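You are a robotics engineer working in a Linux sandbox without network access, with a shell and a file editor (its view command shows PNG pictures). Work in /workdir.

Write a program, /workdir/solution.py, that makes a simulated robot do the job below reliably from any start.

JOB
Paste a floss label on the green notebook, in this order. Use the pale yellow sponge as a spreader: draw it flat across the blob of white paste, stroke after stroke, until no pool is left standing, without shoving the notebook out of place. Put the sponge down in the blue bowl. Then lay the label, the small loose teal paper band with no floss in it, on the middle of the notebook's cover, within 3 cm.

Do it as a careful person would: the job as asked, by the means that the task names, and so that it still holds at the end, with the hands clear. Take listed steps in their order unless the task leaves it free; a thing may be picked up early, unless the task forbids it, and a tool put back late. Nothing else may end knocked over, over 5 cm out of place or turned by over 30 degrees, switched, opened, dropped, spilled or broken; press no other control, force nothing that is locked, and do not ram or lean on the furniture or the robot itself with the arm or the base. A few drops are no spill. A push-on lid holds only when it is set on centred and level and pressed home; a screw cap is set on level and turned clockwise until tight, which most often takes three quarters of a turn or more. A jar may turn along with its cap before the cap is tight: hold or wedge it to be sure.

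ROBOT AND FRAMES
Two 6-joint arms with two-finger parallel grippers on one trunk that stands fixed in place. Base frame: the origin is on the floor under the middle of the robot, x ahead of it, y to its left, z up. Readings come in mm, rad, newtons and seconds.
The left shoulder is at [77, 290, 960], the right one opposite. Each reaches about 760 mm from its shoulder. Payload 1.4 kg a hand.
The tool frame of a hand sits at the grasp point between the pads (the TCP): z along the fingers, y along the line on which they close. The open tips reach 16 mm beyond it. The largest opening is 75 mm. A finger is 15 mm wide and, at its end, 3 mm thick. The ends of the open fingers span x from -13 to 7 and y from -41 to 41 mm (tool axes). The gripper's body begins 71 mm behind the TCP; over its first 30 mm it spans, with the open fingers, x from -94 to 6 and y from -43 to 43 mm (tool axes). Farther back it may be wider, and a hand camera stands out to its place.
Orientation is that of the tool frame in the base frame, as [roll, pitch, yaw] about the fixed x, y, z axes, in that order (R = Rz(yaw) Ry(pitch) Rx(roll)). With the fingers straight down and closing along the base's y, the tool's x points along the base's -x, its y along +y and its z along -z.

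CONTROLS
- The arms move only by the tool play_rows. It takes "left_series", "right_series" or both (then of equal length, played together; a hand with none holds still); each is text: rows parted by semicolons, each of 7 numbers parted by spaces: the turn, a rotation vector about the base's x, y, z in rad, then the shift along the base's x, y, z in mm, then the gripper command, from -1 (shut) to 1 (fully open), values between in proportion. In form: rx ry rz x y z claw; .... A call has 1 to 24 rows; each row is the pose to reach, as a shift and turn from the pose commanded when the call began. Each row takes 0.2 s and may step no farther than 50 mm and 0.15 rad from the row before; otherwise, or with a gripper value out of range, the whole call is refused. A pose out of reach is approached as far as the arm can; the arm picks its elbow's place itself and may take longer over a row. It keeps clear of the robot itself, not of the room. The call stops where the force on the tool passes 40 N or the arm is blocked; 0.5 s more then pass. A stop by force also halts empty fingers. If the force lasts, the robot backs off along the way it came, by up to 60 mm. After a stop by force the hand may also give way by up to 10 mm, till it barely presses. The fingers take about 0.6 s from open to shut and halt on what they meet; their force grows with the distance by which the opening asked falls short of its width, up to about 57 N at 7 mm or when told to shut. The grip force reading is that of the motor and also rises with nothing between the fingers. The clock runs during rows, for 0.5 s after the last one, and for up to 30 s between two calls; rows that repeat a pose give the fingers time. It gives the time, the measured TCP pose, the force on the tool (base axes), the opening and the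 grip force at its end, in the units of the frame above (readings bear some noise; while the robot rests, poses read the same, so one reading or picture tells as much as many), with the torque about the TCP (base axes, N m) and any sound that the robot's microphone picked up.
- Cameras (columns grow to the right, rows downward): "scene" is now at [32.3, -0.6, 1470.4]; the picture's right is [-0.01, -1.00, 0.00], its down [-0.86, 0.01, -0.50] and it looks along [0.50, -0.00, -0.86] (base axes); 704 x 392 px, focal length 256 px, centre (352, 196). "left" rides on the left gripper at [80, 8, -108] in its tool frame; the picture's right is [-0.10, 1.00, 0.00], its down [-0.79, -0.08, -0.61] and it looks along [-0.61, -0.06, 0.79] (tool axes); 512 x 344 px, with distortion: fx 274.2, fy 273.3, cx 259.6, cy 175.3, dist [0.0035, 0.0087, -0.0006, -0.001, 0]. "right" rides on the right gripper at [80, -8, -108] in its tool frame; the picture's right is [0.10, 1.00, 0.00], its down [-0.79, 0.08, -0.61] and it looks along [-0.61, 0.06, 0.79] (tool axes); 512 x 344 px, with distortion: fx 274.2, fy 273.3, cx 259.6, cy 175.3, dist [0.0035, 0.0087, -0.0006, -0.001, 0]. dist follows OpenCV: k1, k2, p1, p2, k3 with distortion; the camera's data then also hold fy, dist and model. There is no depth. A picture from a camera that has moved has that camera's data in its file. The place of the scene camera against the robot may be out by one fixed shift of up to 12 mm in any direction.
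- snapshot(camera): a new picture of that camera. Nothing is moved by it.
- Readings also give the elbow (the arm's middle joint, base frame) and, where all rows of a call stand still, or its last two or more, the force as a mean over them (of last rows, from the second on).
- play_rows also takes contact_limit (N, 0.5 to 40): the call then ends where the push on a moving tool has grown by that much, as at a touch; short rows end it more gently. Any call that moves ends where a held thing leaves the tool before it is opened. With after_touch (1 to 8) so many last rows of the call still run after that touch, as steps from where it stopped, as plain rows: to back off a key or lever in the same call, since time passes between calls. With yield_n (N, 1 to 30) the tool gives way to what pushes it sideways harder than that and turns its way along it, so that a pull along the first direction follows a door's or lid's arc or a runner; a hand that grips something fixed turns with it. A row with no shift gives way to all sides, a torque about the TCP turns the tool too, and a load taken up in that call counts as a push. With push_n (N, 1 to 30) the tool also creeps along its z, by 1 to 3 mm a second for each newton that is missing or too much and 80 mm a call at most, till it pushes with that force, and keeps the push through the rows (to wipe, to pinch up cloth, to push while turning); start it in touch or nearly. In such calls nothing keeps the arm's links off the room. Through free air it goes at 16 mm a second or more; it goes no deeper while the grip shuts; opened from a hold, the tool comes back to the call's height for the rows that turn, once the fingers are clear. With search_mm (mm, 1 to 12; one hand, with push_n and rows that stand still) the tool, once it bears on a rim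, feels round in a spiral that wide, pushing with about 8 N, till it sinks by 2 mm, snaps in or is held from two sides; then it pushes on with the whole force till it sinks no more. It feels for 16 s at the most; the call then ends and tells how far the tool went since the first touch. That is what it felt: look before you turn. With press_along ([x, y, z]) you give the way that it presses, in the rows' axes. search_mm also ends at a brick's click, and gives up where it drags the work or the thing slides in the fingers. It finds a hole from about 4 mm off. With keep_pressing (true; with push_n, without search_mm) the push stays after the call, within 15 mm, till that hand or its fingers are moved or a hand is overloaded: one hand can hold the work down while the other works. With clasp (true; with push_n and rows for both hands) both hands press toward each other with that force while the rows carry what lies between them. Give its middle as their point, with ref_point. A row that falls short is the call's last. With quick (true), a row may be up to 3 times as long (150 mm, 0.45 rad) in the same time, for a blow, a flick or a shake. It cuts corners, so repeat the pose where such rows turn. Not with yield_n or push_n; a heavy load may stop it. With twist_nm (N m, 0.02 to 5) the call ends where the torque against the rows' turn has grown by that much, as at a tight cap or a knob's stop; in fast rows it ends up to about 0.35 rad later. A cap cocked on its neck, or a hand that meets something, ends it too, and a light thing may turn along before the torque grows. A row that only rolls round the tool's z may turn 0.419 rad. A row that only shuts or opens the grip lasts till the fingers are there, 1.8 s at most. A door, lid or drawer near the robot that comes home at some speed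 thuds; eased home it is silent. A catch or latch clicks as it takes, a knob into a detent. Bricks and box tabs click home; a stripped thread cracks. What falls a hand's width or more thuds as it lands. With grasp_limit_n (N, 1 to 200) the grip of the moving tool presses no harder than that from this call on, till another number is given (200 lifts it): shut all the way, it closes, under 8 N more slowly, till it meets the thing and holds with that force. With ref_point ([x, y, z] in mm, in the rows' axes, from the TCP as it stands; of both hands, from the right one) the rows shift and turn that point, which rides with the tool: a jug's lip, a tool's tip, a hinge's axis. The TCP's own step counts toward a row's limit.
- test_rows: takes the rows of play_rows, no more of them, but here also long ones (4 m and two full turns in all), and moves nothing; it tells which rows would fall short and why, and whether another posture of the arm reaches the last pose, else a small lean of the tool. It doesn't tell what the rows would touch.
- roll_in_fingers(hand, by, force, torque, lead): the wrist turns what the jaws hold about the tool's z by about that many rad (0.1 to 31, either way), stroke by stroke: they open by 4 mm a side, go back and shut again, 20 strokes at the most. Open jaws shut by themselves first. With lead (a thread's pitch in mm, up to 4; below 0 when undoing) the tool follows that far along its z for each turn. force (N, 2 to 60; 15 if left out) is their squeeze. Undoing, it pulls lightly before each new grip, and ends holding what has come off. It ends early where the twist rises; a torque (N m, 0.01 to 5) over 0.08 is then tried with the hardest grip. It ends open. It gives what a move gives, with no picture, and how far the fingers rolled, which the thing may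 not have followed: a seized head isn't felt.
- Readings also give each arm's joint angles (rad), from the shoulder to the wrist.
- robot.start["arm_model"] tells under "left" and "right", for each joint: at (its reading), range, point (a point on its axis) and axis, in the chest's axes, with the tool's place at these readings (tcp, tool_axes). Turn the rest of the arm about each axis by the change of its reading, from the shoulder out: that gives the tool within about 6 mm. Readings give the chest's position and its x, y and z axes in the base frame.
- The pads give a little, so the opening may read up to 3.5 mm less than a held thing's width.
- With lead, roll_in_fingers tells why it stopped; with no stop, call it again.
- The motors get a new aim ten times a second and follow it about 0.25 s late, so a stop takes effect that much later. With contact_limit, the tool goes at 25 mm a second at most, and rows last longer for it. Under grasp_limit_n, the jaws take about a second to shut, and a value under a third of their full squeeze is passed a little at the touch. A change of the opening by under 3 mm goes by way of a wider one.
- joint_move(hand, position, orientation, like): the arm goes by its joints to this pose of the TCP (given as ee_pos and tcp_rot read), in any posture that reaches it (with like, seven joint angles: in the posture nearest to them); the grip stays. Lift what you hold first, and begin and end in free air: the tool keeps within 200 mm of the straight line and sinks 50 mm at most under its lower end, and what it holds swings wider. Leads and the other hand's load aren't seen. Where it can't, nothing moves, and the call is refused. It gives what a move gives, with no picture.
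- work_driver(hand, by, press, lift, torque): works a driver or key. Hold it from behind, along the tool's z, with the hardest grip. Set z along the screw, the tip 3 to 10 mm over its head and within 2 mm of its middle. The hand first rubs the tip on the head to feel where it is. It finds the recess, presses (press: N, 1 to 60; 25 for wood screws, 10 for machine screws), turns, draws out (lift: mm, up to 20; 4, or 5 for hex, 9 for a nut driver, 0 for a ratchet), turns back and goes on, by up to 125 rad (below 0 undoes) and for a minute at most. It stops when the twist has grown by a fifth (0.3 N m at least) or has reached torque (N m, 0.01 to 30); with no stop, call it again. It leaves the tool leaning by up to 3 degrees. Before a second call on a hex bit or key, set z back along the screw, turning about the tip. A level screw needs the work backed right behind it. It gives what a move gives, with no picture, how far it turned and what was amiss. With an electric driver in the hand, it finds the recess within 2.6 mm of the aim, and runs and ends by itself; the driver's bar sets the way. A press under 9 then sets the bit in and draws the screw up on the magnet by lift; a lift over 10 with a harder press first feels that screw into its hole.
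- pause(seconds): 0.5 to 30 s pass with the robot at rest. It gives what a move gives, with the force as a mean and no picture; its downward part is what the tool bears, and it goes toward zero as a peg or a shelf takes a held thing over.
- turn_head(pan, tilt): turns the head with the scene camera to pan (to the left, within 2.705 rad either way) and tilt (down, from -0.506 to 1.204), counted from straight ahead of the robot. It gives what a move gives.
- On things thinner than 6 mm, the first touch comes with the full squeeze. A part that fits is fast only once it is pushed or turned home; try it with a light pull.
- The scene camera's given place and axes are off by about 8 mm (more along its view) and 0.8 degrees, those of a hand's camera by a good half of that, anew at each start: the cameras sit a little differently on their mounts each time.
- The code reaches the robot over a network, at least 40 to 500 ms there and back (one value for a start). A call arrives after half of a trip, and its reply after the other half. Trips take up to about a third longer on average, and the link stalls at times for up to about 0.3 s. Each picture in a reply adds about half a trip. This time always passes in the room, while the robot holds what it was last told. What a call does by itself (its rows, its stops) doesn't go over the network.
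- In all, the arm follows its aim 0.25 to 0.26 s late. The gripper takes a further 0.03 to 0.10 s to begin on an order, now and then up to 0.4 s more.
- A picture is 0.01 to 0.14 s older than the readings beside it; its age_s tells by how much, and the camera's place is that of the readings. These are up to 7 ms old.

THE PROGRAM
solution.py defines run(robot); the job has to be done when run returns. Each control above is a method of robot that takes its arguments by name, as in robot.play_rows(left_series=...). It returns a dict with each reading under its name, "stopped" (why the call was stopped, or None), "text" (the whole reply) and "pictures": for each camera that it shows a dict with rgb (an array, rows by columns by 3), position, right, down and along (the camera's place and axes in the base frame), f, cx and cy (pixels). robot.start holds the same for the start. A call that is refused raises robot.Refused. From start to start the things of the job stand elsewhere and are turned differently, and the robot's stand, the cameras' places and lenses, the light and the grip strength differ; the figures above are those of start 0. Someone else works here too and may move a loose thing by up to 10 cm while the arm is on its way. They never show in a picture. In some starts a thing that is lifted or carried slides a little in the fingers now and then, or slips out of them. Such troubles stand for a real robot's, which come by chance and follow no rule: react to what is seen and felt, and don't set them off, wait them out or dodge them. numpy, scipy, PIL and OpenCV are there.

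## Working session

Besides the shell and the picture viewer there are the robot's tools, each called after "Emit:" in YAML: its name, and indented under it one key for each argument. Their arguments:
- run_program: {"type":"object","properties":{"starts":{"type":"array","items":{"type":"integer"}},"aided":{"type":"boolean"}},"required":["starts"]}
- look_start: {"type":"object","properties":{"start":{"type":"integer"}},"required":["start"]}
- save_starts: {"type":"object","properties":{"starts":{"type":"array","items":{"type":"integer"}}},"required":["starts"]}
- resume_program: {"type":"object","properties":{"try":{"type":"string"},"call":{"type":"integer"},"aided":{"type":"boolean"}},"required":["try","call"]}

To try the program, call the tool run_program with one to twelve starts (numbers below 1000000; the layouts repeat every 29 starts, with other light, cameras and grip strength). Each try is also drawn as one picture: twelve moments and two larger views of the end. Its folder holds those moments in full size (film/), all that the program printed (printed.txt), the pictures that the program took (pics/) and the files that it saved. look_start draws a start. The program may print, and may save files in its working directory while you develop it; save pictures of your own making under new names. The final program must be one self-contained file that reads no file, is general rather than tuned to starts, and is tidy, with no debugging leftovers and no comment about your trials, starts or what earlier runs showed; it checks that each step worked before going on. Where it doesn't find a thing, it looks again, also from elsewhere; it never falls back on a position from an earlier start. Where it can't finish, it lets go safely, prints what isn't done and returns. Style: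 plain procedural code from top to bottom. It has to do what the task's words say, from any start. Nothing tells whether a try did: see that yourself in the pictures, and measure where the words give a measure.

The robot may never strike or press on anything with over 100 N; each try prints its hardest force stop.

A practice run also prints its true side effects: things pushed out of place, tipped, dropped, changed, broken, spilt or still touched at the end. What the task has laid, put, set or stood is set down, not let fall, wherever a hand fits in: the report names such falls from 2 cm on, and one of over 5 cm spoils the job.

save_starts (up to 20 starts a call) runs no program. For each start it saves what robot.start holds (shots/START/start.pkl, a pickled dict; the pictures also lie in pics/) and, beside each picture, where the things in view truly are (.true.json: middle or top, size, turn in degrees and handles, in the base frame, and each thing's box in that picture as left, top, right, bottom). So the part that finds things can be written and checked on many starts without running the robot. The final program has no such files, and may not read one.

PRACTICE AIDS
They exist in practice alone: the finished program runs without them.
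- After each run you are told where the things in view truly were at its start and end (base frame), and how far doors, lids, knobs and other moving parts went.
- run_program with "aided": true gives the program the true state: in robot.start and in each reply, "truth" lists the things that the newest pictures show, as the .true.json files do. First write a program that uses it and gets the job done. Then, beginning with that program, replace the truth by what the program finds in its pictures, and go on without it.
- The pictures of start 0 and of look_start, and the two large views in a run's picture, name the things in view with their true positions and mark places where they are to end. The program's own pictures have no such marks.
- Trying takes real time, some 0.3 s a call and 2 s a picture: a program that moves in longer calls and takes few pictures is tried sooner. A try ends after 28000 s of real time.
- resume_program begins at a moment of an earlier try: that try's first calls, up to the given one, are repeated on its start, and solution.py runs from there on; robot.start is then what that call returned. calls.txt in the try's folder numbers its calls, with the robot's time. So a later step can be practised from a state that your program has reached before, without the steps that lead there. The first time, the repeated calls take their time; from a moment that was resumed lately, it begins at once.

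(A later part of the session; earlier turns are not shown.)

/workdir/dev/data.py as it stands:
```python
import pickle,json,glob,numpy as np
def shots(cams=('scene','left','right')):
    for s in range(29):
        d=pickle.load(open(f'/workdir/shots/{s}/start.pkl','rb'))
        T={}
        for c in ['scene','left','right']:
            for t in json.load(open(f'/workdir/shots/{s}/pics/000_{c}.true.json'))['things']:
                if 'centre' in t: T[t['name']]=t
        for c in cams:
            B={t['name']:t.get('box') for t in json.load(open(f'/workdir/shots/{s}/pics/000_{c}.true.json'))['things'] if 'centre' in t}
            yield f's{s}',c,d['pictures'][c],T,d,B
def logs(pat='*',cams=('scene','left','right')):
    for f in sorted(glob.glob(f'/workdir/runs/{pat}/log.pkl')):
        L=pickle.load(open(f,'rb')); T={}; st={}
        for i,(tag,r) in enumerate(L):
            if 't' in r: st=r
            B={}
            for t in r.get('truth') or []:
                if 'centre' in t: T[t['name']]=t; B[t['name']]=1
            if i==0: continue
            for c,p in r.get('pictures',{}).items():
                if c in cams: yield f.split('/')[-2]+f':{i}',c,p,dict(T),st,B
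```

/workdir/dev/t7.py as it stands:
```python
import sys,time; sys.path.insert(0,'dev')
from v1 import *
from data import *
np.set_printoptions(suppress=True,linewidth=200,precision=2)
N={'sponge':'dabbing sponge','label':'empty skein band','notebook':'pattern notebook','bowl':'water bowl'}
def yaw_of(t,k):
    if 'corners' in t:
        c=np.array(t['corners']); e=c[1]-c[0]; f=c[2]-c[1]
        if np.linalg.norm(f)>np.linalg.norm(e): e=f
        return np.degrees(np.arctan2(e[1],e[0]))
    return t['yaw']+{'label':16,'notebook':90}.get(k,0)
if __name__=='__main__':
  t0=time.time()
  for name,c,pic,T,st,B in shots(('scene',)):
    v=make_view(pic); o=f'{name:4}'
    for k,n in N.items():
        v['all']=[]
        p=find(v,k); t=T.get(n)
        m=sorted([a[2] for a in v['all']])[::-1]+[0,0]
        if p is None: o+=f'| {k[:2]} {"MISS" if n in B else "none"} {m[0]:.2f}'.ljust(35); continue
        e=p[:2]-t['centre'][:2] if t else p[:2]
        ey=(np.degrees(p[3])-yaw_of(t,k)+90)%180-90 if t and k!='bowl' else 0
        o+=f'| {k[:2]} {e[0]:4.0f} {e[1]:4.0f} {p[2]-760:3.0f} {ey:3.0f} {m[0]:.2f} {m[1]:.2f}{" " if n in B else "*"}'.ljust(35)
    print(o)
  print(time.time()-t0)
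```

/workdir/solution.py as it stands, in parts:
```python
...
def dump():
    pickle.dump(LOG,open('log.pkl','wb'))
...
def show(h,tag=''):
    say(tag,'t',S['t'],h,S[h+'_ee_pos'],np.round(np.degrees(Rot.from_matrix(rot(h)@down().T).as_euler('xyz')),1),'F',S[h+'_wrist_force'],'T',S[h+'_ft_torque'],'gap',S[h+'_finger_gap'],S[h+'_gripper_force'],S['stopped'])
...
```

View /workdir/pics/h.png

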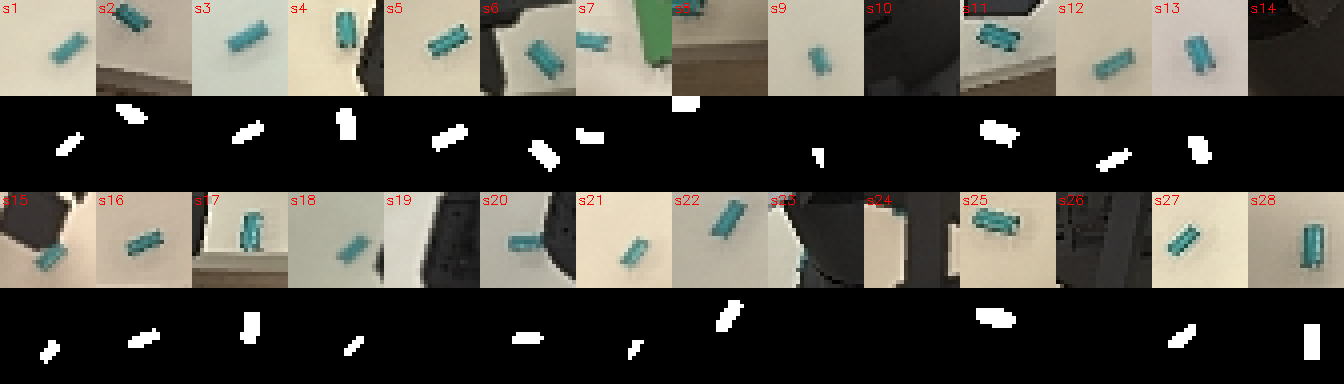

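```bash
cd /workdir; cat > dev/main.py <<'E'
"""Spread the paste on the notebook with the sponge, put the sponge in the bowl, lay the label on the cover.

Lengths are in mm and angles in rad, in the base frame. A thing's pose is x, y, z of the middle of its
underside, its yaw and two tilts. A hand is steered by the point between its fingertips, by its heading
(the way its camera faces) and by its lean (how far the fingers point that way from straight down).
"""
import cv2
import numpy as np
from scipy import ndimage
from scipy.optimize import least_squares
from scipy.spatial.transform import Rotation

TABLE = 760.0
SIZES = {"sponge": (70, 47, 28), "label": (26, 12, 5), "notebook": (210, 148, 12), "bowl": (152, 152, 56)}
OPENING = {"sponge": 75, "label": 44}
RELEASE = {"sponge": 62, "label": 30}
SQUEEZE = {"sponge": 5, "label": 6}
TIP_HEIGHT = {"sponge": 12, "label": 0}
TIP = np.array([6.0, 0.0, 16.0])
CAMERA = np.array([80.0, 0.0, -108.0])
FLIP = np.diag([-1.0, 1.0, -1.0])
UP = np.array([0.0, 0.0, 1.0])
JOINTS = [0, 1, 3, 4, 5, 6]
HEAD_POSES = ((0.0, 1.0), (0.4, 0.9), (-0.4, 0.9), (0.0, 1.2))
STROKE = 44
CARRY = 35

now = {}
claw = {}
places = {}
loads = {}
camera_shifts = {}


# Geometry

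def turn(rotation_vector):
    return cv2.Rodrigues(np.asarray(rotation_vector, float))[0]


def wrap(angle, period=2 * np.pi):
    return (angle + period / 2) % period - period / 2


def ahead(heading):
    return np.array([np.cos(heading), np.sin(heading), 0.0])


def apart(a, b):
    return np.hypot(a[0] - b[0], a[1] - b[1])


def attitude(heading, lean, roll=0.0):
    return Rotation.from_euler("ZYX", [heading, -lean, roll]).as_matrix() @ FLIP


def placed(points, pose):
    return points @ (turn([pose[4], pose[5], 0]) @ turn([0, 0, pose[3]])).T + pose[:3]


# The arms

def tool_axes(hand):
    return Rotation.from_euler("xyz", now[hand + "_tcp_rot"]).as_matrix()


def tool_angles(hand):
    heading, pitch, roll = Rotation.from_matrix(tool_axes(hand) @ FLIP).as_euler("ZYX")
    return heading, -pitch, roll


def tip(hand):
    return now[hand + "_ee_pos"] + tool_axes(hand) @ TIP


def pivot(hand):
    return np.add(now["arm_model"][hand]["point"][0], now["chest position"]) * [1, 1, 0]


def bearing(hand, point):
    return np.arctan2(point[1] - pivot(hand)[1], point[0] - pivot(hand)[0])


def forward_kinematics(hand, joints):
    model = now["arm_model"][hand]
    rotation, shift = np.eye(3), np.array(now["chest position"], float)
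    axes, points = [], []
    for i in JOINTS:
        axis, point = np.array(model["axis"][i]), np.array(model["point"][i])
        axes.append(rotation @ axis)
        points.append(rotation @ point + shift)
        step = turn(axis * (joints[i] - model["at"][i]))
        shift, rotation = shift + rotation @ (point - step @ point), rotation @ step
    tcp = rotation @ model["tcp"] + shift
    jacobian = np.vstack([np.cross(axes, tcp - np.array(points)).T, np.transpose(axes)])
    return tcp, rotation @ np.transpose(model["tool_axes"]), jacobian


def reachable(hand, point, heading, lean):
    """Whether the fingertips get there with every joint short of its stop and the elbow still bent."""
    low, high = np.transpose(now["arm_model"][hand]["range"]) + [[0.08], [-0.08]]
    low[3] = 0.4
    axes = attitude(heading, lean)
    weights = np.array([1, 1, 1, 300, 300, 300])
    joints = np.array([bearing(hand, point), 0.7, 0, 1.4, 0.9, 1.57, -wrap(heading - bearing(hand, point))])
    for _ in range(30):
        joints = np.clip(joints, low, high)
        tcp, tool, jacobian = forward_kinematics(hand, joints)
        error = np.r_[point - axes @ TIP - tcp, Rotation.from_matrix(axes @ tool.T).as_rotvec()] * weights
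        if np.linalg.norm(error) < 0.5:
            return True
        jacobian = jacobian * weights[:, None]
        step = np.linalg.solve(jacobian.T @ jacobian + 100 * np.eye(6), jacobian.T @ error)
        joints[JOINTS] += step * min(1, 0.5 / np.abs(step).max())
    return False


def least_lean(hand, point, lean):
    """The least lean, from the given one on, with which the hand reaches a point while it faces outward."""
    while lean < 0.85:
        if reachable(hand, point + 8 * ahead(bearing(hand, point)), bearing(hand, point), lean):
            return lean
        lean += 0.035
    raise RuntimeError("a place is out of reach")


def play(robot, hand, steps, **options):
    rows = ";".join(" ".join(f"{value:.4f}" for value in [*step, claw[hand]]) for step in steps)
    now.update(robot.play_rows(**{hand + "_series": rows}, **options))
    if hand in loads and now[hand + "_finger_gap"] < 2:
        raise RuntimeError(f"the {loads.pop(hand)['kind']} slipped out of the fingers")


def nudge(robot, hand, shift):
    play(robot, hand, [[0, 0, 0, *(np.array(shift) * part)] for part in (0.5, 1)])


def set_gap(robot, hand, gap, **options):
    claw[hand] = gap / 37.5 - 1
    play(robot, hand, [[0] * 6] * 3, **options)


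def glide(robot, hand, goal, heading, lean):
    """One move round the shoulder, with reach, height and attitude changing evenly."""
    here, angles = tip(hand), tool_angles(hand)
    start = np.array([bearing(hand, here), apart(here, pivot(hand)), here[2],
                      wrap(angles[0] - bearing(hand, here)), angles[1], angles[2]])
    end = np.array([bearing(hand, goal), apart(goal, pivot(hand)), goal[2],
                    wrap(heading - bearing(hand, goal)), lean, 0])
    change = end - start
    swing = abs(change[0] + change[3]) + abs(change[4]) + abs(change[5])
    count = int(max(np.linalg.norm(goal - here) / 25, swing / 0.12)) + 1
    poses = []
    for way, reach, height, twist, tilt, roll in np.linspace(start, end, count + 1):
        axes = attitude(way + twist, tilt, roll)
        poses.append((pivot(hand) + reach * ahead(way) + height * UP - axes @ TIP, axes))
    for first in range(0, count, 24):
        base, base_axes = poses[first]
        play(robot, hand, [[*Rotation.from_matrix(axes @ base_axes.T).as_rotvec(), *(tcp - base)]
                           for tcp, axes in poses[first + 1:first + 25]])
        if now["stopped"]:
            break


def go(robot, hand, goal, heading, lean, within=5):
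    """Glide, and again by what the soft joints fall short."""
    for _ in range(3):
        glide(robot, hand, goal, heading, lean)
        if np.linalg.norm(tip(hand) - goal) < within:
            return
    if np.linalg.norm(tip(hand) - goal) > within + 20:
        raise RuntimeError(f"the {hand} hand did not get where it was sent")


def rise(robot, hand, height):
    """Straight up to a height, or back along the fingers where the arm does not reach that."""
    heading, lean, _ = tool_angles(hand)
    gain = height - tip(hand)[2]
    if gain > 0:
        goal = tip(hand) + gain * UP
        if not reachable(hand, goal, heading, lean):
            goal -= gain * np.tan(lean) * ahead(heading)
        go(robot, hand, goal, heading, lean, within=8)


def park(robot, hand):
    side = 1 if hand == "left" else -1
    goal = np.array([245.0, 480 * side, 995])
    if np.linalg.norm(tip(hand) - goal) > 40:
        rise(robot, hand, TABLE + 95)
        go(robot, hand, goal, 0.5 * side, 0, within=30)


def touch_down(robot, hand, spot, heading, lean):
    """Sink onto a spot in short steps until the hand no longer follows; returns the fingertips' height."""
    go(robot, hand, spot - 16 * attitude(heading, lean)[:, 2], heading, lean, within=7)
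    heights = [tip(hand)[2]]
    while len(heights) < 20 and heights[-1] > spot[2] - 25:
        nudge(robot, hand, [*(0.5 * (spot - tip(hand))[:2]), -5])
        heights.append(tip(hand)[2])
        steps = 2 if heights[-1] < spot[2] + 9 else 4
        if len(heights) > steps + 1 and heights[-1 - steps] - heights[-1] < 1.8 * steps:
            return heights[-1]
    raise RuntimeError(f"the {hand} hand felt nothing under it")


# Seeing

def sight_lines(view, pixels):
    flat = cv2.undistortPoints(np.asarray(pixels, float).reshape(-1, 1, 2), view["K"], view["dist"])[:, 0]
    lines = np.c_[flat, np.ones(len(flat))] @ view["axes"].T
    return lines / np.linalg.norm(lines, axis=1, keepdims=True)


def on_plane(view, pixels, z):
    lines = sight_lines(view, pixels)
    return view["eye"] + lines * ((z - view["eye"][2]) / np.minimum(lines[:, 2:], -1e-3))


def project(view, points):
    local = (points - view["eye"]) @ view["axes"]
    local[:, 2] = np.maximum(local[:, 2], np.hypot(local[:, 0], local[:, 1]) / 3 + 1)
    return cv2.projectPoints(local, np.zeros(3), np.zeros(3), view["K"], view["dist"])[0][:, 0]


def make_view(picture):
    """A picture's camera and its colour masks. Colours count relative to the bare table, so the light drops out."""
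    left, _, right = np.linalg.svd(np.transpose([picture["right"], picture["down"], picture["along"]]))
    view = {"axes": left @ right, "eye": np.array(picture["position"], float),
            "dist": np.array(picture.get("dist", np.zeros(5)), float),
            "K": np.array([[picture["f"], 0, picture["cx"]],
                           [0, picture.get("fy", picture["f"]), picture["cy"]], [0, 0, 1.0]])}
    rgb = picture["rgb"]
    log = np.log(cv2.GaussianBlur(rgb.astype(np.float32), (0, 0), 0.7) + 8)
    tones = np.dstack([log[..., 1] - log[..., 0], log[..., 1] - log[..., 2], log.mean(2)])
    rows, cols = np.mgrid[2:rgb.shape[0]:4, 2:rgb.shape[1]:4].reshape(2, -1)
    ground, sample = on_plane(view, np.c_[cols, rows], TABLE), tones[rows, cols]
    bare = (np.abs(ground[:, 0] - 505) < 255) & (np.abs(ground[:, 1]) < 600) & (rgb[rows, cols].max(1) < 252)
    bare &= (np.abs(sample[:, 0]) < 0.16) & (np.abs(sample[:, 1] - 0.13) < 0.18)
    if bare.sum() < 50:
        bare[:] = True
    bare &= sample[:, 2] > np.percentile(sample[bare, 2], 95) - 0.4
    green, yellow, light = np.moveaxis(tones - np.median(sample[bare], 0), 2, 0)
    view["sponge"] = ((yellow + green > 0.06) & (yellow - green > 0.04) & (yellow + 0.06 * light > 0.065)
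                      & (green < 0.16) & (light > -1.3))
    view["notebook"] = (green > 0.14) & (yellow > 0.3 * green) & (yellow < 1.5 * green) & (light > -1.9)
    view["bowl"] = (green - yellow > 0.19) & (yellow < -0.08) & (green > 0.08) & (green < 0.36) & (light > -1.1)
    view["label"] = (green > 0.22) & (yellow < 0.2 * green) & (yellow > -0.5 * green)
    view["white"] = (np.abs(green) < 0.11) & (yellow < 0.07) & (light > -0.9)
    view["dark"] = (light < -1.15) & (np.abs(green) < 0.2) & (yellow < 0.12)
    return view


def locate_camera(view, hand):
    """Note how far a hand's camera sits off its given place, going by where it shows the two open fingertips."""
    axes = tool_axes(hand)
    tips = tip(hand) + np.outer([-1, 1], axes[:, 1]) * (now[hand + "_finger_gap"] / 2 + 1.5)
    patches = ndimage.label(view["dark"])[0]
    gripper = np.argwhere(view["dark"] & np.isin(patches, patches[-20]))[:, ::-1]
    found = []
    for expected in project(view, tips):
        finger = gripper[np.all(np.abs(gripper - expected) < 40, axis=1)]
        if len(finger) < 20:
            return
        found.append(finger[finger[:, 1] <= finger[:, 1].min() + 2].mean(0) - [0, 1.5])
    fit = least_squares(lambda shift: np.r_[(project(view, tips - axes @ shift) - found).ravel(), shift / 4], np.zeros(3))
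    if np.abs(fit.fun[:4]).max() < 3 and np.linalg.norm(fit.x) < 20:
        camera_shifts.setdefault(hand, []).append(fit.x)


def look(robot, camera, fingers_free=False):
    view = make_view(robot.snapshot(camera=camera)["pictures"][camera])
    if fingers_free:
        locate_camera(view, camera)
    if camera in camera_shifts:
        view["eye"] += tool_axes(camera) @ np.median(camera_shifts[camera], axis=0)
    return view


def body_of(kind):
    """The corners of what shows in a thing's colour: the bowl's rim, the notebook's cover, or else a box."""
    length, width, height = SIZES[kind]
    if kind == "bowl":
        return np.array([length / 2 * ahead(angle) + height * UP for angle in np.arange(40) * np.pi / 20])
    levels = (height,) if kind == "notebook" else (0, height)
    return np.array([[x * length / 2, y * width / 2, z] for x in (-1, 1) for y in (-1, 1) for z in levels])


def beyond_outline(view, corners, lines):
    """By how many pixels each line of sight passes outside a convex body (below zero: inside)."""
    spokes = corners - view["eye"]
    flat = spokes[:, :2] / np.minimum(spokes[:, 2:], -1)
    ring = spokes[cv2.convexHull(flat.astype(np.float32), returnPoints=False)[:, 0]]
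    normals = np.cross(ring, np.roll(ring, -1, axis=0))
    normals /= np.linalg.norm(normals, axis=1, keepdims=True) + 1e-9
    normals *= -np.sign(normals @ spokes.mean(0))[:, None]
    return (lines @ normals.T).max(1) * view["K"][0, 0]


def fit_body(view, kind, patch, guesses, slack):
    """The pose whose outline runs along a patch's edge, and how well the two then cover each other (0 to 1)."""
    body = body_of(kind)
    hidden = view["dark"] if kind == "sponge" else view["dark"] | view["sponge"]
    edge = np.vstack(cv2.findContours(patch.astype(np.uint8), cv2.RETR_EXTERNAL, cv2.CHAIN_APPROX_NONE)[0])[:, 0]
    edge = edge[::1 + len(edge) // 200]
    lines = sight_lines(view, edge)
    cut_off = ndimage.binary_dilation(hidden, iterations=3, border_value=1)[edge[:, 1], edge[:, 0]]

    def misfit(values):
        pose, bleed = values[:6], values[6]
        gap = beyond_outline(view, placed(body, pose), lines) - bleed
        gap = np.where(cut_off, np.maximum(gap, 0), gap)
        gap = np.sign(gap) * np.sqrt(64 * np.log1p(gap ** 2 / 4) / len(gap))
        return np.r_[gap, (pose[2] - guesses[0][2]) / slack, pose[4:] / 0.04, bleed]

    fits = [least_squares(misfit, [*guess, 0, 0, 0], x_scale=[3, 3, 3, 0.1, 0.03, 0.03, 1], max_nfev=40, ftol=1e-3)
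            for guess in guesses]
    best = min(fits, key=lambda fit: fit.cost).x
    rows, cols = np.mgrid[:patch.shape[0], :patch.shape[1]].reshape(2, -1)[:, ::1 if kind == "label" else 5]
    inside = beyond_outline(view, placed(body, best), sight_lines(view, np.c_[cols, rows])) < best[6] + 0.5
    shown = ndimage.binary_fill_holes(patch)[rows, cols]
    return best[:6], (inside & shown).sum() / max(1, (shown | (inside & ~hidden[rows, cols])).sum())


def lies_loose(view, patch):
    """Whether a patch has the table, the cover or the fingers round it, and so is no part of something else."""
    ring = ndimage.binary_dilation(patch, iterations=7) & ~ndimage.binary_dilation(patch, iterations=3)
    return (view["white"] | view["notebook"] | view["dark"])[ring].mean() > 0.55


def find(view, kind, near=None, slack=10):
    """The pose of a thing in a view, or None. With near, only round about that pose and near its height."""
    mask = ndimage.binary_opening(view[kind], np.ones((2, 2)))
    patches = ndimage.label(mask | ndimage.binary_closing(mask, iterations=2))[0]
    length, _, height = SIZES[kind]
    level = TABLE if near is None else near[2]
    best, best_match = None, 0.45
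    for index in 1 + np.argsort(-np.bincount(patches.ravel())[1:])[:40]:
        patch = patches == index
        points = on_plane(view, np.argwhere(patch)[:, ::-1], level + 0.8 * height)
        x, y, _ = np.median(points, axis=0)
        _, span, angle = cv2.minAreaRect(points[:, :2].astype(np.float32))
        if not (220 < x < 690 and abs(y) < 580 and 0.4 * length < max(span) < 2 * length + 60):
            continue
        if (near is not None and apart((x, y), near) > 170) or (kind == "label" and not lies_loose(view, patch)):
            continue
        guesses = [[x, y, level, yaw] for yaw in np.radians(angle + np.array([0, 45, 90, 135]))]
        pose, match = fit_body(view, kind, patch, guesses[:1] if kind == "bowl" else guesses, slack)
        if match > best_match:
            best, best_match = pose, match
    return best


def survey(robot, kinds):
    """With both arms out of the way, turn the head until one picture shows all these things."""
    for hand in ("left", "right"):
        park(robot, hand)
    for pan, tilt in HEAD_POSES:
        now.update(robot.turn_head(pan=pan, tilt=tilt))
        view = look(robot, "scene")
        seen = {kind: find(view, kind) for kind in kinds}
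        missing = [kind for kind in kinds if seen[kind] is None]
        if not missing:
            places.update(seen)
            return
    raise RuntimeError("cannot find the " + " or the ".join(missing))


def sight(robot, view, kind, slack=10):
    """Renew a thing's place from a hand's view, or by the head if it has gone from there; returns how far it moved."""
    before = places[kind]
    pose = find(view, kind, before, slack)
    if pose is None:
        pose = find(look(robot, "scene"), kind, before)
        if pose is None or apart(pose, before) < 35:
            raise RuntimeError(f"lost sight of the {kind}")
    places[kind] = pose
    return apart(pose, before)


def find_pool(view):
    """The middle of the white paste that stands on the cover, or None. Lettering is too thin to count."""
    x, y = np.mgrid[-60:61, -60:61]
    points = placed(np.dstack([x, y, np.full(x.shape, SIZES["notebook"][2])]).reshape(-1, 3), places["notebook"])
    pixels = project(view, points)
    white = ndimage.map_coordinates(view["white"], pixels.T[::-1], order=0).reshape(x.shape) & (np.hypot(x, y) < 60)
    pool = ndimage.binary_opening(white, np.ones((7, 7))) | (white & (np.hypot(x, y) < 30))
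    return points[pool.ravel()].mean(0) if pool.sum() > 12 else None


# Picking up and setting down

def on_cover(pose):
    along, across, _ = turn([0, 0, -places["notebook"][3]]) @ (pose[:3] - places["notebook"][:3])
    return abs(along) < SIZES["notebook"][0] / 2 and abs(across) < SIZES["notebook"][1] / 2


def grip_spot(kind, heading):
    return places[kind][:3] - 3 * ahead(heading)


def grip_attitude(hand, kind, lean):
    """A heading along the thing and a lean near the wished one, within reach and with the camera clear of the bowl."""
    pose = places[kind]
    options = [(abs(skew) + abs(tilt - lean) + 0.1 * abs(wrap(heading - tool_angles(hand)[0])), heading, tilt)
               for skew in np.radians([0, 10, -10, 20, -20, 30, -30, 40, -40])
               for heading in (pose[3] + skew, pose[3] + skew + np.pi)
               for tilt in (min(lean, 0.63), *np.radians([8, 14, 20, 26, 31, 36]))]
    for _, heading, tilt in sorted(options):
        spot, axes = grip_spot(kind, heading), attitude(heading, tilt)
        camera = spot + axes @ (CAMERA - TIP)
        if apart(camera, places["bowl"]) < 115 and camera[2] < spot[2] + SIZES["bowl"][2] + 32:
            continue
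        if all(reachable(hand, spot - back * axes[:, 2], heading, tilt) for back in (-5, 60)):
            return heading, tilt
    raise RuntimeError(f"the {kind} is out of reach")


def straddle(robot, hand, kind, lean):
    """Bring the open fingertips down on both sides of a thing; returns the height at which they touch."""
    claw[hand] = OPENING[kind] / 37.5 - 1
    close, slack = False, 10
    for _ in range(10):
        heading, tilt = grip_attitude(hand, kind, lean)
        spot, fingers = grip_spot(kind, heading), attitude(heading, tilt)[:, 2]
        backs = [SIZES[kind][2] + 30] if close else [110, 85, 60]
        back = next((b for b in backs if reachable(hand, spot - b * fingers, heading, tilt)), backs[-1])
        go(robot, hand, spot - back * fingers, heading, tilt, within=6 if close else 15)
        yaw = places[kind][3]
        moved = sight(robot, look(robot, hand, fingers_free=not close), kind, slack)
        steady = moved < 10 and abs(wrap(places[kind][3] - yaw, np.pi)) < 0.2
        if not (close and steady):
            close = moved < 35
            if not close:
                rise(robot, hand, TABLE + 90)
            continue
        level = touch_down(robot, hand, grip_spot(kind, heading), heading, tilt)
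        if level < places[kind][2] + 16:
            places[kind][2], slack = level, 2
            sight(robot, look(robot, hand), kind, slack)
            along, across, _ = turn([0, 0, -heading]) @ (grip_spot(kind, heading) - tip(hand))
            if abs(along) < SIZES[kind][0] / 12 + 3.5 and abs(across) < 11:
                return level
        rise(robot, hand, level + SIZES[kind][2] + 25)
    raise RuntimeError(f"could not get the fingers round the {kind}")


def pick_up(robot, hand, kind, lean):
    if on_cover(places[kind]):
        places[kind][2] = TABLE + SIZES["notebook"][2]
    level = straddle(robot, hand, kind, lean)
    nudge(robot, hand, 9 * UP)
    for _ in range(10):
        if tip(hand)[2] > level + TIP_HEIGHT[kind] - 2:
            break
        nudge(robot, hand, 4 * UP)
    origin = (tip(hand), *tool_angles(hand)[:2])
    set_gap(robot, hand, 0, grasp_limit_n=SQUEEZE[kind])
    set_gap(robot, hand, 0)
    if not 0.25 < now[hand + "_finger_gap"] / SIZES[kind][1] < 1.7:
        set_gap(robot, hand, OPENING[kind])
        raise RuntimeError(f"the fingers did not close on the {kind}")
    loads[hand] = {"kind": kind, "origin": origin, "lean": origin[2]}
    rise(robot, hand, origin[0][2] + CARRY + 8)


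def set_down(robot, hand, spot, heading, lean):
    """Lower the load until it rests, take the push off, open, and lift the fingers clear."""
    level = touch_down(robot, hand, spot, heading, lean)
    nudge(robot, hand, 10 * UP)
    kind = loads.pop(hand)["kind"]
    set_gap(robot, hand, RELEASE[kind])
    rise(robot, hand, level + SIZES[kind][2] + 35)


def withdraw(robot):
    """Put back whatever the hands hold and take them out of the way."""
    for hand in ("left", "right"):
        try:
            if hand in loads:
                spot, heading, lean = loads[hand]["origin"]
                rise(robot, hand, spot[2] + CARRY)
                go(robot, hand, np.r_[spot[:2], tip(hand)[2]], heading, lean)
                set_down(robot, hand, spot, heading, lean)
            park(robot, hand)
        except (RuntimeError, robot.Refused) as trouble:
            print("While clearing the hands:", trouble)


# The job

def cover_middle():
    return places["notebook"][:3] + SIZES["notebook"][2] * UP


def hover_at_cover(robot, hand, aside):
    """Hold the load low over the cover, to one side of its middle, until two looks agree on where that is."""
    for _ in range(5):
        middle = cover_middle()
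        goal = middle + aside * ahead(bearing(hand, middle) + np.pi / 2)
        goal[2] += CARRY + TIP_HEIGHT[loads[hand]["kind"]]
        lean = least_lean(hand, goal, loads[hand]["lean"])
        go(robot, hand, goal, bearing(hand, goal), lean, within=8)
        view = look(robot, hand)
        if sight(robot, view, "notebook") < 12:
            return view
    raise RuntimeError("the notebook's place stays unsure")


def sponge_offset(view, hand):
    """From the fingertips to the middle of the held sponge's underside: along the heading, across it and up."""
    usual = np.array([3.0, 0, -TIP_HEIGHT["sponge"]])
    pose = find(view, "sponge", tip(hand) + usual[2] * UP)
    if pose is None or apart(pose, tip(hand)) > 30:
        return usual
    return turn([0, 0, -tool_angles(hand)[0]]) @ (pose[:3] - tip(hand))


def stroke(robot, hand, way):
    """Swing the arm level about its shoulder until the fingertips lie on the given bearing."""
    spoke = now[hand + "_ee_pos"] - pivot(hand)
    angle = way - bearing(hand, tip(hand))
    count = min(24, int(abs(angle) * np.hypot(*spoke[:2]) / 10) + 1)
    play(robot, hand, [[0, 0, part, *(turn([0, 0, part]) @ spoke - spoke)]
                       for part in angle * np.arange(1, count + 1) / count])


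def fetch_sponge(robot):
    cover = cover_middle() + (CARRY + TIP_HEIGHT["sponge"]) * UP
    pick_up(robot, "right", "sponge", least_lean("right", cover, 0.35))


def spread_paste(robot):
    hand = "right"
    survey(robot, ("notebook", "sponge", "bowl"))
    fetch_sponge(robot)
    rounds = 0
    for _ in range(6):
        view = hover_at_cover(robot, hand, -70)
        pool = find_pool(view)
        if pool is None and rounds:
            return
        target = cover_middle() if pool is None else pool
        target = target - turn([0, 0, bearing(hand, target)]) @ sponge_offset(view, hand)
        way, reach = bearing(hand, target), apart(target, pivot(hand))
        ends = (way + STROKE / reach, way - STROKE / reach)
        spot = pivot(hand) + reach * ahead(ends[1]) + target[2] * UP
        level = touch_down(robot, hand, spot, ends[1], least_lean(hand, spot, loads[hand]["lean"]))
        if sight(robot, look(robot, hand), "notebook") < 15:
            nudge(robot, hand, -min(3 * rounds, 6) * UP)
            for end in ends * 2:
                stroke(robot, hand, end)
            rounds += 1
        rise(robot, hand, level + CARRY)
    raise RuntimeError("a pool of paste is still standing")


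def sponge_in_bowl(robot):
    survey(robot, ("notebook", "sponge", "bowl"))
    return apart(places["sponge"], places["bowl"]) < 45


def stow_sponge(robot):
    hand = "right"
    if hand not in loads:
        if sponge_in_bowl(robot):
            return
        fetch_sponge(robot)
    height = TABLE + SIZES["bowl"][2] + TIP_HEIGHT["sponge"] + 25
    rise(robot, hand, height)
    aside = 80
    for _ in range(6):
        bowl = places["bowl"]
        goal = np.r_[bowl[:2], height] + aside * ahead(bearing(hand, bowl) + np.pi / 2)
        lean = least_lean(hand, goal, min(loads[hand]["lean"], 0.5))
        go(robot, hand, goal, bearing(hand, goal), lean, within=8)
        view = look(robot, hand)
        if sight(robot, view, "bowl") < 15 and aside == 0:
            break
        aside = 0
    else:
        raise RuntimeError("the bowl's place stays unsure")
    heading = bearing(hand, places["bowl"])
    floor = places["bowl"][:3] + 7 * UP
    set_down(robot, hand, floor - turn([0, 0, heading]) @ sponge_offset(view, hand), heading, lean)
    if not sponge_in_bowl(robot):
        raise RuntimeError("the sponge does not lie in the bowl")


def label_on_middle(robot):
    survey(robot, ("notebook", "label"))
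    return apart(places["label"], places["notebook"]) < 22


def lay_label(robot):
    if label_on_middle(robot):
        return
    hand = "left" if places["label"][1] > -60 else "right"
    pick_up(robot, hand, "label", least_lean(hand, cover_middle() + CARRY * UP, 0.3))
    hover_at_cover(robot, hand, 0)
    heading = bearing(hand, cover_middle())
    spot = cover_middle() - 3 * ahead(heading)
    set_down(robot, hand, spot, heading, least_lean(hand, spot, loads[hand]["lean"]))
    if not label_on_middle(robot):
        raise RuntimeError("the label does not lie on the middle of the cover")


def run(robot):
    for memory in (now, places, loads, camera_shifts):
        memory.clear()
    now.update(robot.start)
    claw.update(left=1.0, right=1.0)
    steps = [("spread the paste", spread_paste), ("put the sponge in the bowl", stow_sponge),
             ("lay the label on the cover", lay_label)]
    for index, (name, step) in enumerate(steps):
        for _ in range(5):
            try:
                step(robot)
                break
            except (RuntimeError, robot.Refused) as trouble:
                print(f"Trying to {name}: {trouble}")
                withdraw(robot)
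        else:
            print("Not done:", "; ".join(name for name, _ in steps[index:]))
            return
    print(f"Done: the label lies {apart(places['label'], places['notebook']):.0f} mm from the middle of the cover.")
E
cat > dev/wrap.py <<'E'


# ---- development logging ----
import pickle, sys, traceback
np.set_printoptions(suppress=True, linewidth=200, precision=1)
LOG = []
OUT = open('out.txt', 'w', buffering=1)
TRUE = {}
NAMES = {'sponge': 'dabbing sponge', 'label': 'empty skein band', 'notebook': 'pattern notebook', 'bowl': 'water bowl'}
def say(*a): print(*a, file=OUT)
class Spy:
    def __init__(s, r): s.r = r; s.start = r.start; s.Refused = r.Refused; LOG.append(('start', dict(r.start)))
    def __getattr__(s, name):
        def call(**kw):
            who = '<'.join(f.name for f in traceback.extract_stack()[-2:-7:-1] if f.name not in ('play', 'run', '_run', 'w', 'glide', '<module>'))[:40]
            r = getattr(s.r, name)(**kw)
            LOG.append((who, dict(r, state={k: v for k, v in now.items() if k not in ('pictures', 'truth', 'text')}, shifts={k: list(v) for k, v in camera_shifts.items()}, places={k: v.copy() for k, v in places.items()}) if name == 'snapshot' else dict(r)))
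            for t in r.get('truth') or []:
                if 'centre' in t: TRUE[t['name']] = t
            if name == 'play_rows':
                h = 'left' if 'left_series' in kw else 'right'
                R = Rotation.from_euler('xyz', r[h + '_tcp_rot']).as_matrix()
                say(f"{len(LOG)-1:3} t{r['t']:.0f} {h[0]} {who:32}", r[h + '_ee_pos'] + R @ TIP, np.degrees(Rotation.from_matrix(R @ FLIP).as_euler('ZYX')).round(), 'Fz', r[h + '_wrist_force'][2], 'g', r[h + '_finger_gap'], r[h + '_gripper_force'], r['stopped'] or '')
            else: say(f"{len(LOG)-1:3} {name} {kw} {who}")
            return r
        return call
def spy(name, show):
    f = globals()[name]
    def w(*a, **k):
        r = f(*a, **k); say('      ', name, show(a, r)); return r
    globals()[name] = w
def _pose(a, r):
    t = TRUE.get(NAMES[a[1]])
    return f"{a[1]} {None if r is None else np.r_[r[:3], np.degrees(r[3:])]} m {np.round(_M, 2).tolist()}" + (f" true {t['centre']} {t.get('yaw')}" if t else '') + (_M.clear() or '')
_M = []
_fit = fit_body
def fit_body(*a):
    r = _fit(*a); _M.append(r[1]); return r
spy('find', _pose); spy('find_pool', lambda a, r: r); spy('sponge_offset', lambda a, r: r)
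spy('locate_camera', lambda a, r: np.array(camera_shifts.get(a[1], [])).round(1).tolist()); spy('grip_attitude', lambda a, r: np.degrees(r))
_run = run
def run(robot):
    try: _run(Spy(robot))
    finally: pickle.dump(LOG, open('log.pkl', 'wb'))
E
cat > dev/mk.sh <<'E'
cd /workdir; cat dev/main.py dev/wrap.py > solution.py; python -m py_compile solution.py
E
sh dev/mk.sh
cat > dev/t9.py <<'E'
import sys,time; sys.path.insert(0,'dev')
import main as m
from main import *
from data import *
from t7 import yaw_of,N
np.set_printoptions(suppress=True,linewidth=200,precision=1)
t0=time.time()
for name,c,pic,T,st,B in shots(('scene',)):
    now.update(st); o=f'{name:4}'
    for k,n in N.items():
        if n in T: places[k]=np.r_[T[n]['centre'][:2],760,np.radians(yaw_of(T[n],k)),0,0]
    for h,k,l in (('right','sponge',.35),('left','label',.3)):
        if N[k] not in T: continue
        L=least_lean(h,cover_middle()+(CARRY+TIP_HEIGHT[k])*UP,l)
        try:
            hd,t=grip_attitude(h,k,L); o+=f' | {k} want {np.degrees(L):.0f} got {np.degrees(t):.0f} skew {np.degrees(wrap(hd-places[k][3],np.pi)):.0f} rel {np.degrees(wrap(hd-bearing(h,places[k]))):.0f}'
        except RuntimeError as e: o+=str(e)
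    o+=f" | bowl {np.degrees(least_lean('right',places['bowl'][:3]+93*UP,0)):.0f}"
    for h in ('left','right'):
        camera_shifts.clear(); locate_camera(make_view(st['pictures'][h]),h); o+=f' {camera_shifts.get(h,[None])[0]}'
    print(o)
print(time.time()-t0)
E
python dev/t9.py
```

```text
s0   | sponge want 30 got 30 skew 0 rel -2 | bowl 12 [-2.1  0.1 -1. ] [4.2 5.8 7.6]
s1   | sponge want 24 got 24 skew 0 rel -27 | label want 17 got 17 skew 0 rel -71 | bowl 4 [ 5.1  8.4 -3.2] [-3.6  0.1  2.4]
s2   | sponge want 30 got 30 skew 0 rel 37 | label want 17 got 17 skew 0 rel 57 | bowl 18 [ 7.8 -6.1  6.2] [ 0.5  1.1 -1.4]
s3   | sponge want 20 got 20 skew 0 rel -67 | label want 17 got 17 skew 0 rel -64 | bowl 2 [-0.6 -4.9  6.8] [-5.8 -2.3  7.3]
s4   | sponge want 20 got 20 skew 0 rel -22 | label want 17 got 17 skew 0 rel 14 | bowl 0 [0.5 0.  3.3] [0.8 2.6 1.2]
s5   | sponge want 20 got 20 skew 0 rel 32 | label want 17 got 17 skew 0 rel -48 | bowl 0 [-5.4 -1.4 -2.1] None
s6   | sponge want 28 got 28 skew 0 rel -11 | label want 17 got 17 skew 0 rel 51 | bowl 0 [ 2.2 -1.9 -1.6] None
s7   | sponge want 20 got 20 skew 0 rel 61 | label want 17 got 17 skew 0 rel 74 | bowl 0 [0.3 0.7 2. ] [-0.1  0.3 -3.3]
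s8   | sponge want 20 got 20 skew 0 rel -42 | label want 17 got 17 skew 0 rel 52 | bowl 0 [-0.2  0.4  4. ] [ 1.8 -1.2 -7. ]
s9   | sponge want 20 got 20 skew 0 rel -75 | label want 17 got 17 skew 0 rel 24 | bowl 0 [-2.7 -4.8  5.9] [-9.   2.3  3.3]
s10  | sponge want 20 got 20 skew 0 rel -43 | label want 17 got 17 skew 0 rel -64 | bowl 0 [-2.6  0.9  5.6] [4.  2.2 1.6]
s11  | sponge want 20 got 20 skew 0 rel 14 | label want 17 got 17 skew 0 rel 73 | bowl 0 [-6.7 -0.6  6.9] [ 1.8 -2.   5.9]
s12  | sponge want 20 got 20 skew 0 rel -83 | label want 17 got 17 skew 0 rel -79 | bowl 0 [ 2.1 -4.3  1.8] [ 4.7 -0.5  3.1]
s13  | sponge want 20 got 20 skew 0 rel -73 | label want 17 got 17 skew 0 rel 10 | bowl 0 [ 1.3 -5.1  4.2] [ 5.5  3.2 -7. ]
s14  | sponge want 24 got 24 skew 0 rel 21 | label want 23 got 23 skew 0 rel 53 | bowl 2 [-2.3  1.3 -1. ] None
s15  | sponge want 20 got 20 skew 0 rel 20 | label want 17 got 17 skew 0 rel -21 | bowl 0 [ 3.3  1.1 -3.2] [-2.7 -0.8  8.5]
s16  | sponge want 30 got 30 skew 0 rel -27 | label want 17 got 17 skew 0 rel -73 | bowl 16 [ 1.6 -4.   5.2] [-2.  -1.8 -7.5]
s17  | sponge want 30 got 30 skew 0 rel -51 | label want 17 got 17 skew 0 rel 12 | bowl 2 [-4.1 -2.9  9.4] None
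s18  | sponge want 20 got 20 skew 0 rel 9 | label want 17 got 17 skew 0 rel -37 | bowl 0 [-2.1 -2.4  3.2] [0.8 2.5 4.3]
s19  | sponge want 20 got 20 skew 0 rel -10 | label want 17 got 17 skew 0 rel 19 | bowl 0 [-0.7  3.3  1.8] [-2.3  2.6  0.1]
s20  | sponge want 28 got 28 skew 0 rel 49 | label want 17 got 17 skew 0 rel -87 | bowl 0 [ 5.9 -2.4 -5.3] [ 2.6 -5.   2.8]
s21  | sponge want 20 got 20 skew 0 rel -1 | label want 17 got 17 skew 0 rel -33 | bowl 0 [-2.8 -0.7 -2.3] [-0.2 -1.7  0.1]
s22  | sponge want 20 got 20 skew 0 rel 72 | label want 17 got 17 skew 0 rel -37 | bowl 0 [ 1.6  0.4 -2.2] [-1.5  5.  -1.2]
s23  | sponge want 20 got 20 skew 0 rel -26 | label want 17 got 17 skew 0 rel -6 | bowl 0 [ 1.2 -1.2  1. ] [-1.7  0.3  0.6]
s24  | sponge want 20 got 20 skew 0 rel -29 | label want 17 got 17 skew 0 rel 60 | bowl 10 [1.8 0.  4.5] [-3.8  2.7  1.4]
s25  | sponge want 20 got 20 skew 0 rel 27 | label want 17 got 17 skew 0 rel 55 | bowl 0 [ 0.5 -0.7  5.8] [ 0.4  3.2 -3. ]
s26  | sponge want 20 got 20 skew 0 rel -19 | label want 17 got 17 skew 0 rel -59 | bowl 0 [2.2 8.7 1.7] [-6.6  2.8  2.8]
s27  | sponge want 20 got 20 skew 0 rel -43 | label want 17 got 17 skew 0 rel -54 | bowl 2 [-0.7  7.9  3.5] [-4.6 -2.4  5. ]
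s28  | sponge want 22 got 22 skew 0 rel -68 | label want 17 got 17 skew 0 rel 16 | bowl 0 [-3.7 -5.   0.6] [ 1.3 -2.2  0.2]
5.988393306732178
```

Emit:
run_program:
  starts: [1,0]
  aided: true

```text
start 1: the program ran to its end; ended at 123 s after 98 calls; force stops 0; side effects: none; picture: runs/010_start1/film.png
truly, at the start (base frame, mm): dabbing sponge middle [432.0, -203.0, 774.0]; water bowl top [514.0, -400.0, 765.0], turned -155.0 degrees; empty skein band middle [432.0, 453.0, 763.0], turned 115.0 degrees; pattern notebook middle [497.0, 63.0, 766.0], turned -97.0 degrees; water bowl middle [514.0, -400.0, 788.0], turned -155.0 degrees; floss cone middle [665.0, -320.0, 824.0], turned -90.0 degrees
truly, at the end (base frame, mm): dabbing sponge middle [515.0, -401.0, 779.0]; water bowl top [514.0, -400.0, 765.0], turned -155.0 degrees; empty skein band middle [490.0, 59.0, 776.0], turned 135.0 degrees; pattern notebook middle [497.0, 63.0, 766.0], turned -97.0 degrees; water bowl middle [514.0, -400.0, 788.0], turned -155.0 degrees; winder crank middle [634.0, -530.0, 823.0], turned to 0.0 degrees (shut 0.0, open 360.0)
truly, parts that move: winder crank turns from 0 (shut) to 360 (open) degrees: 0 at the start, 0 to 0 on the way, 0 at the end; winder chuck turns from 0 (shut) to 360 (open) degrees: 0 at the start, 0 to 0 on the way, 0 at the end; hoop thumb screw turns from -360 (shut) to 360 (open) degrees: -0 at the start, -0 to -0 on the way, -0 at the end
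Done: the label lies 3 mm from the middle of the cover.

start 0: the program ran to its end; ended at 171 s after 112 calls; force stops 0; side effects: none; picture: runs/010_start0/film.png
truly, at the start (base frame, mm): dabbing sponge middle [485.0, -141.0, 774.0]; water bowl top [563.0, -369.0, 765.0], turned 86.0 degrees; pattern notebook middle [540.0, 50.0, 766.0], turned 0.0 degrees; water bowl middle [563.0, -369.0, 788.0], turned 86.0 degrees
truly, at the end (base frame, mm): dabbing sponge middle [568.0, -373.0, 779.0]; water bowl top [563.0, -369.0, 765.0], turned 86.0 degrees; empty skein band middle [539.0, 50.0, 776.0], turned -43.0 degrees; pattern notebook middle [540.0, 50.0, 766.0], turned 0.0 degrees; water bowl middle [563.0, -369.0, 788.0], turned 86.0 degrees
truly, parts that move: winder chuck turns from 0 (shut) to 360 (open) degrees: 0 at the start, 0 to 0 on the way, 0 at the end; winder crank turns from 0 (shut) to 360 (open) degrees: 0 at the start, 0 to 0 on the way, 0 at the end; practice hoop screw turns from -360 (shut) to 0 (open) degrees: 0 at the start, 0 to 0 on the way, 0 at the end; hoop thumb screw turns from -360 (shut) to 360 (open) degrees: -0 at the start, -0 to -0 on the way, -0 at the end
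Done: the label lies 7 mm from the middle of the cover.
```

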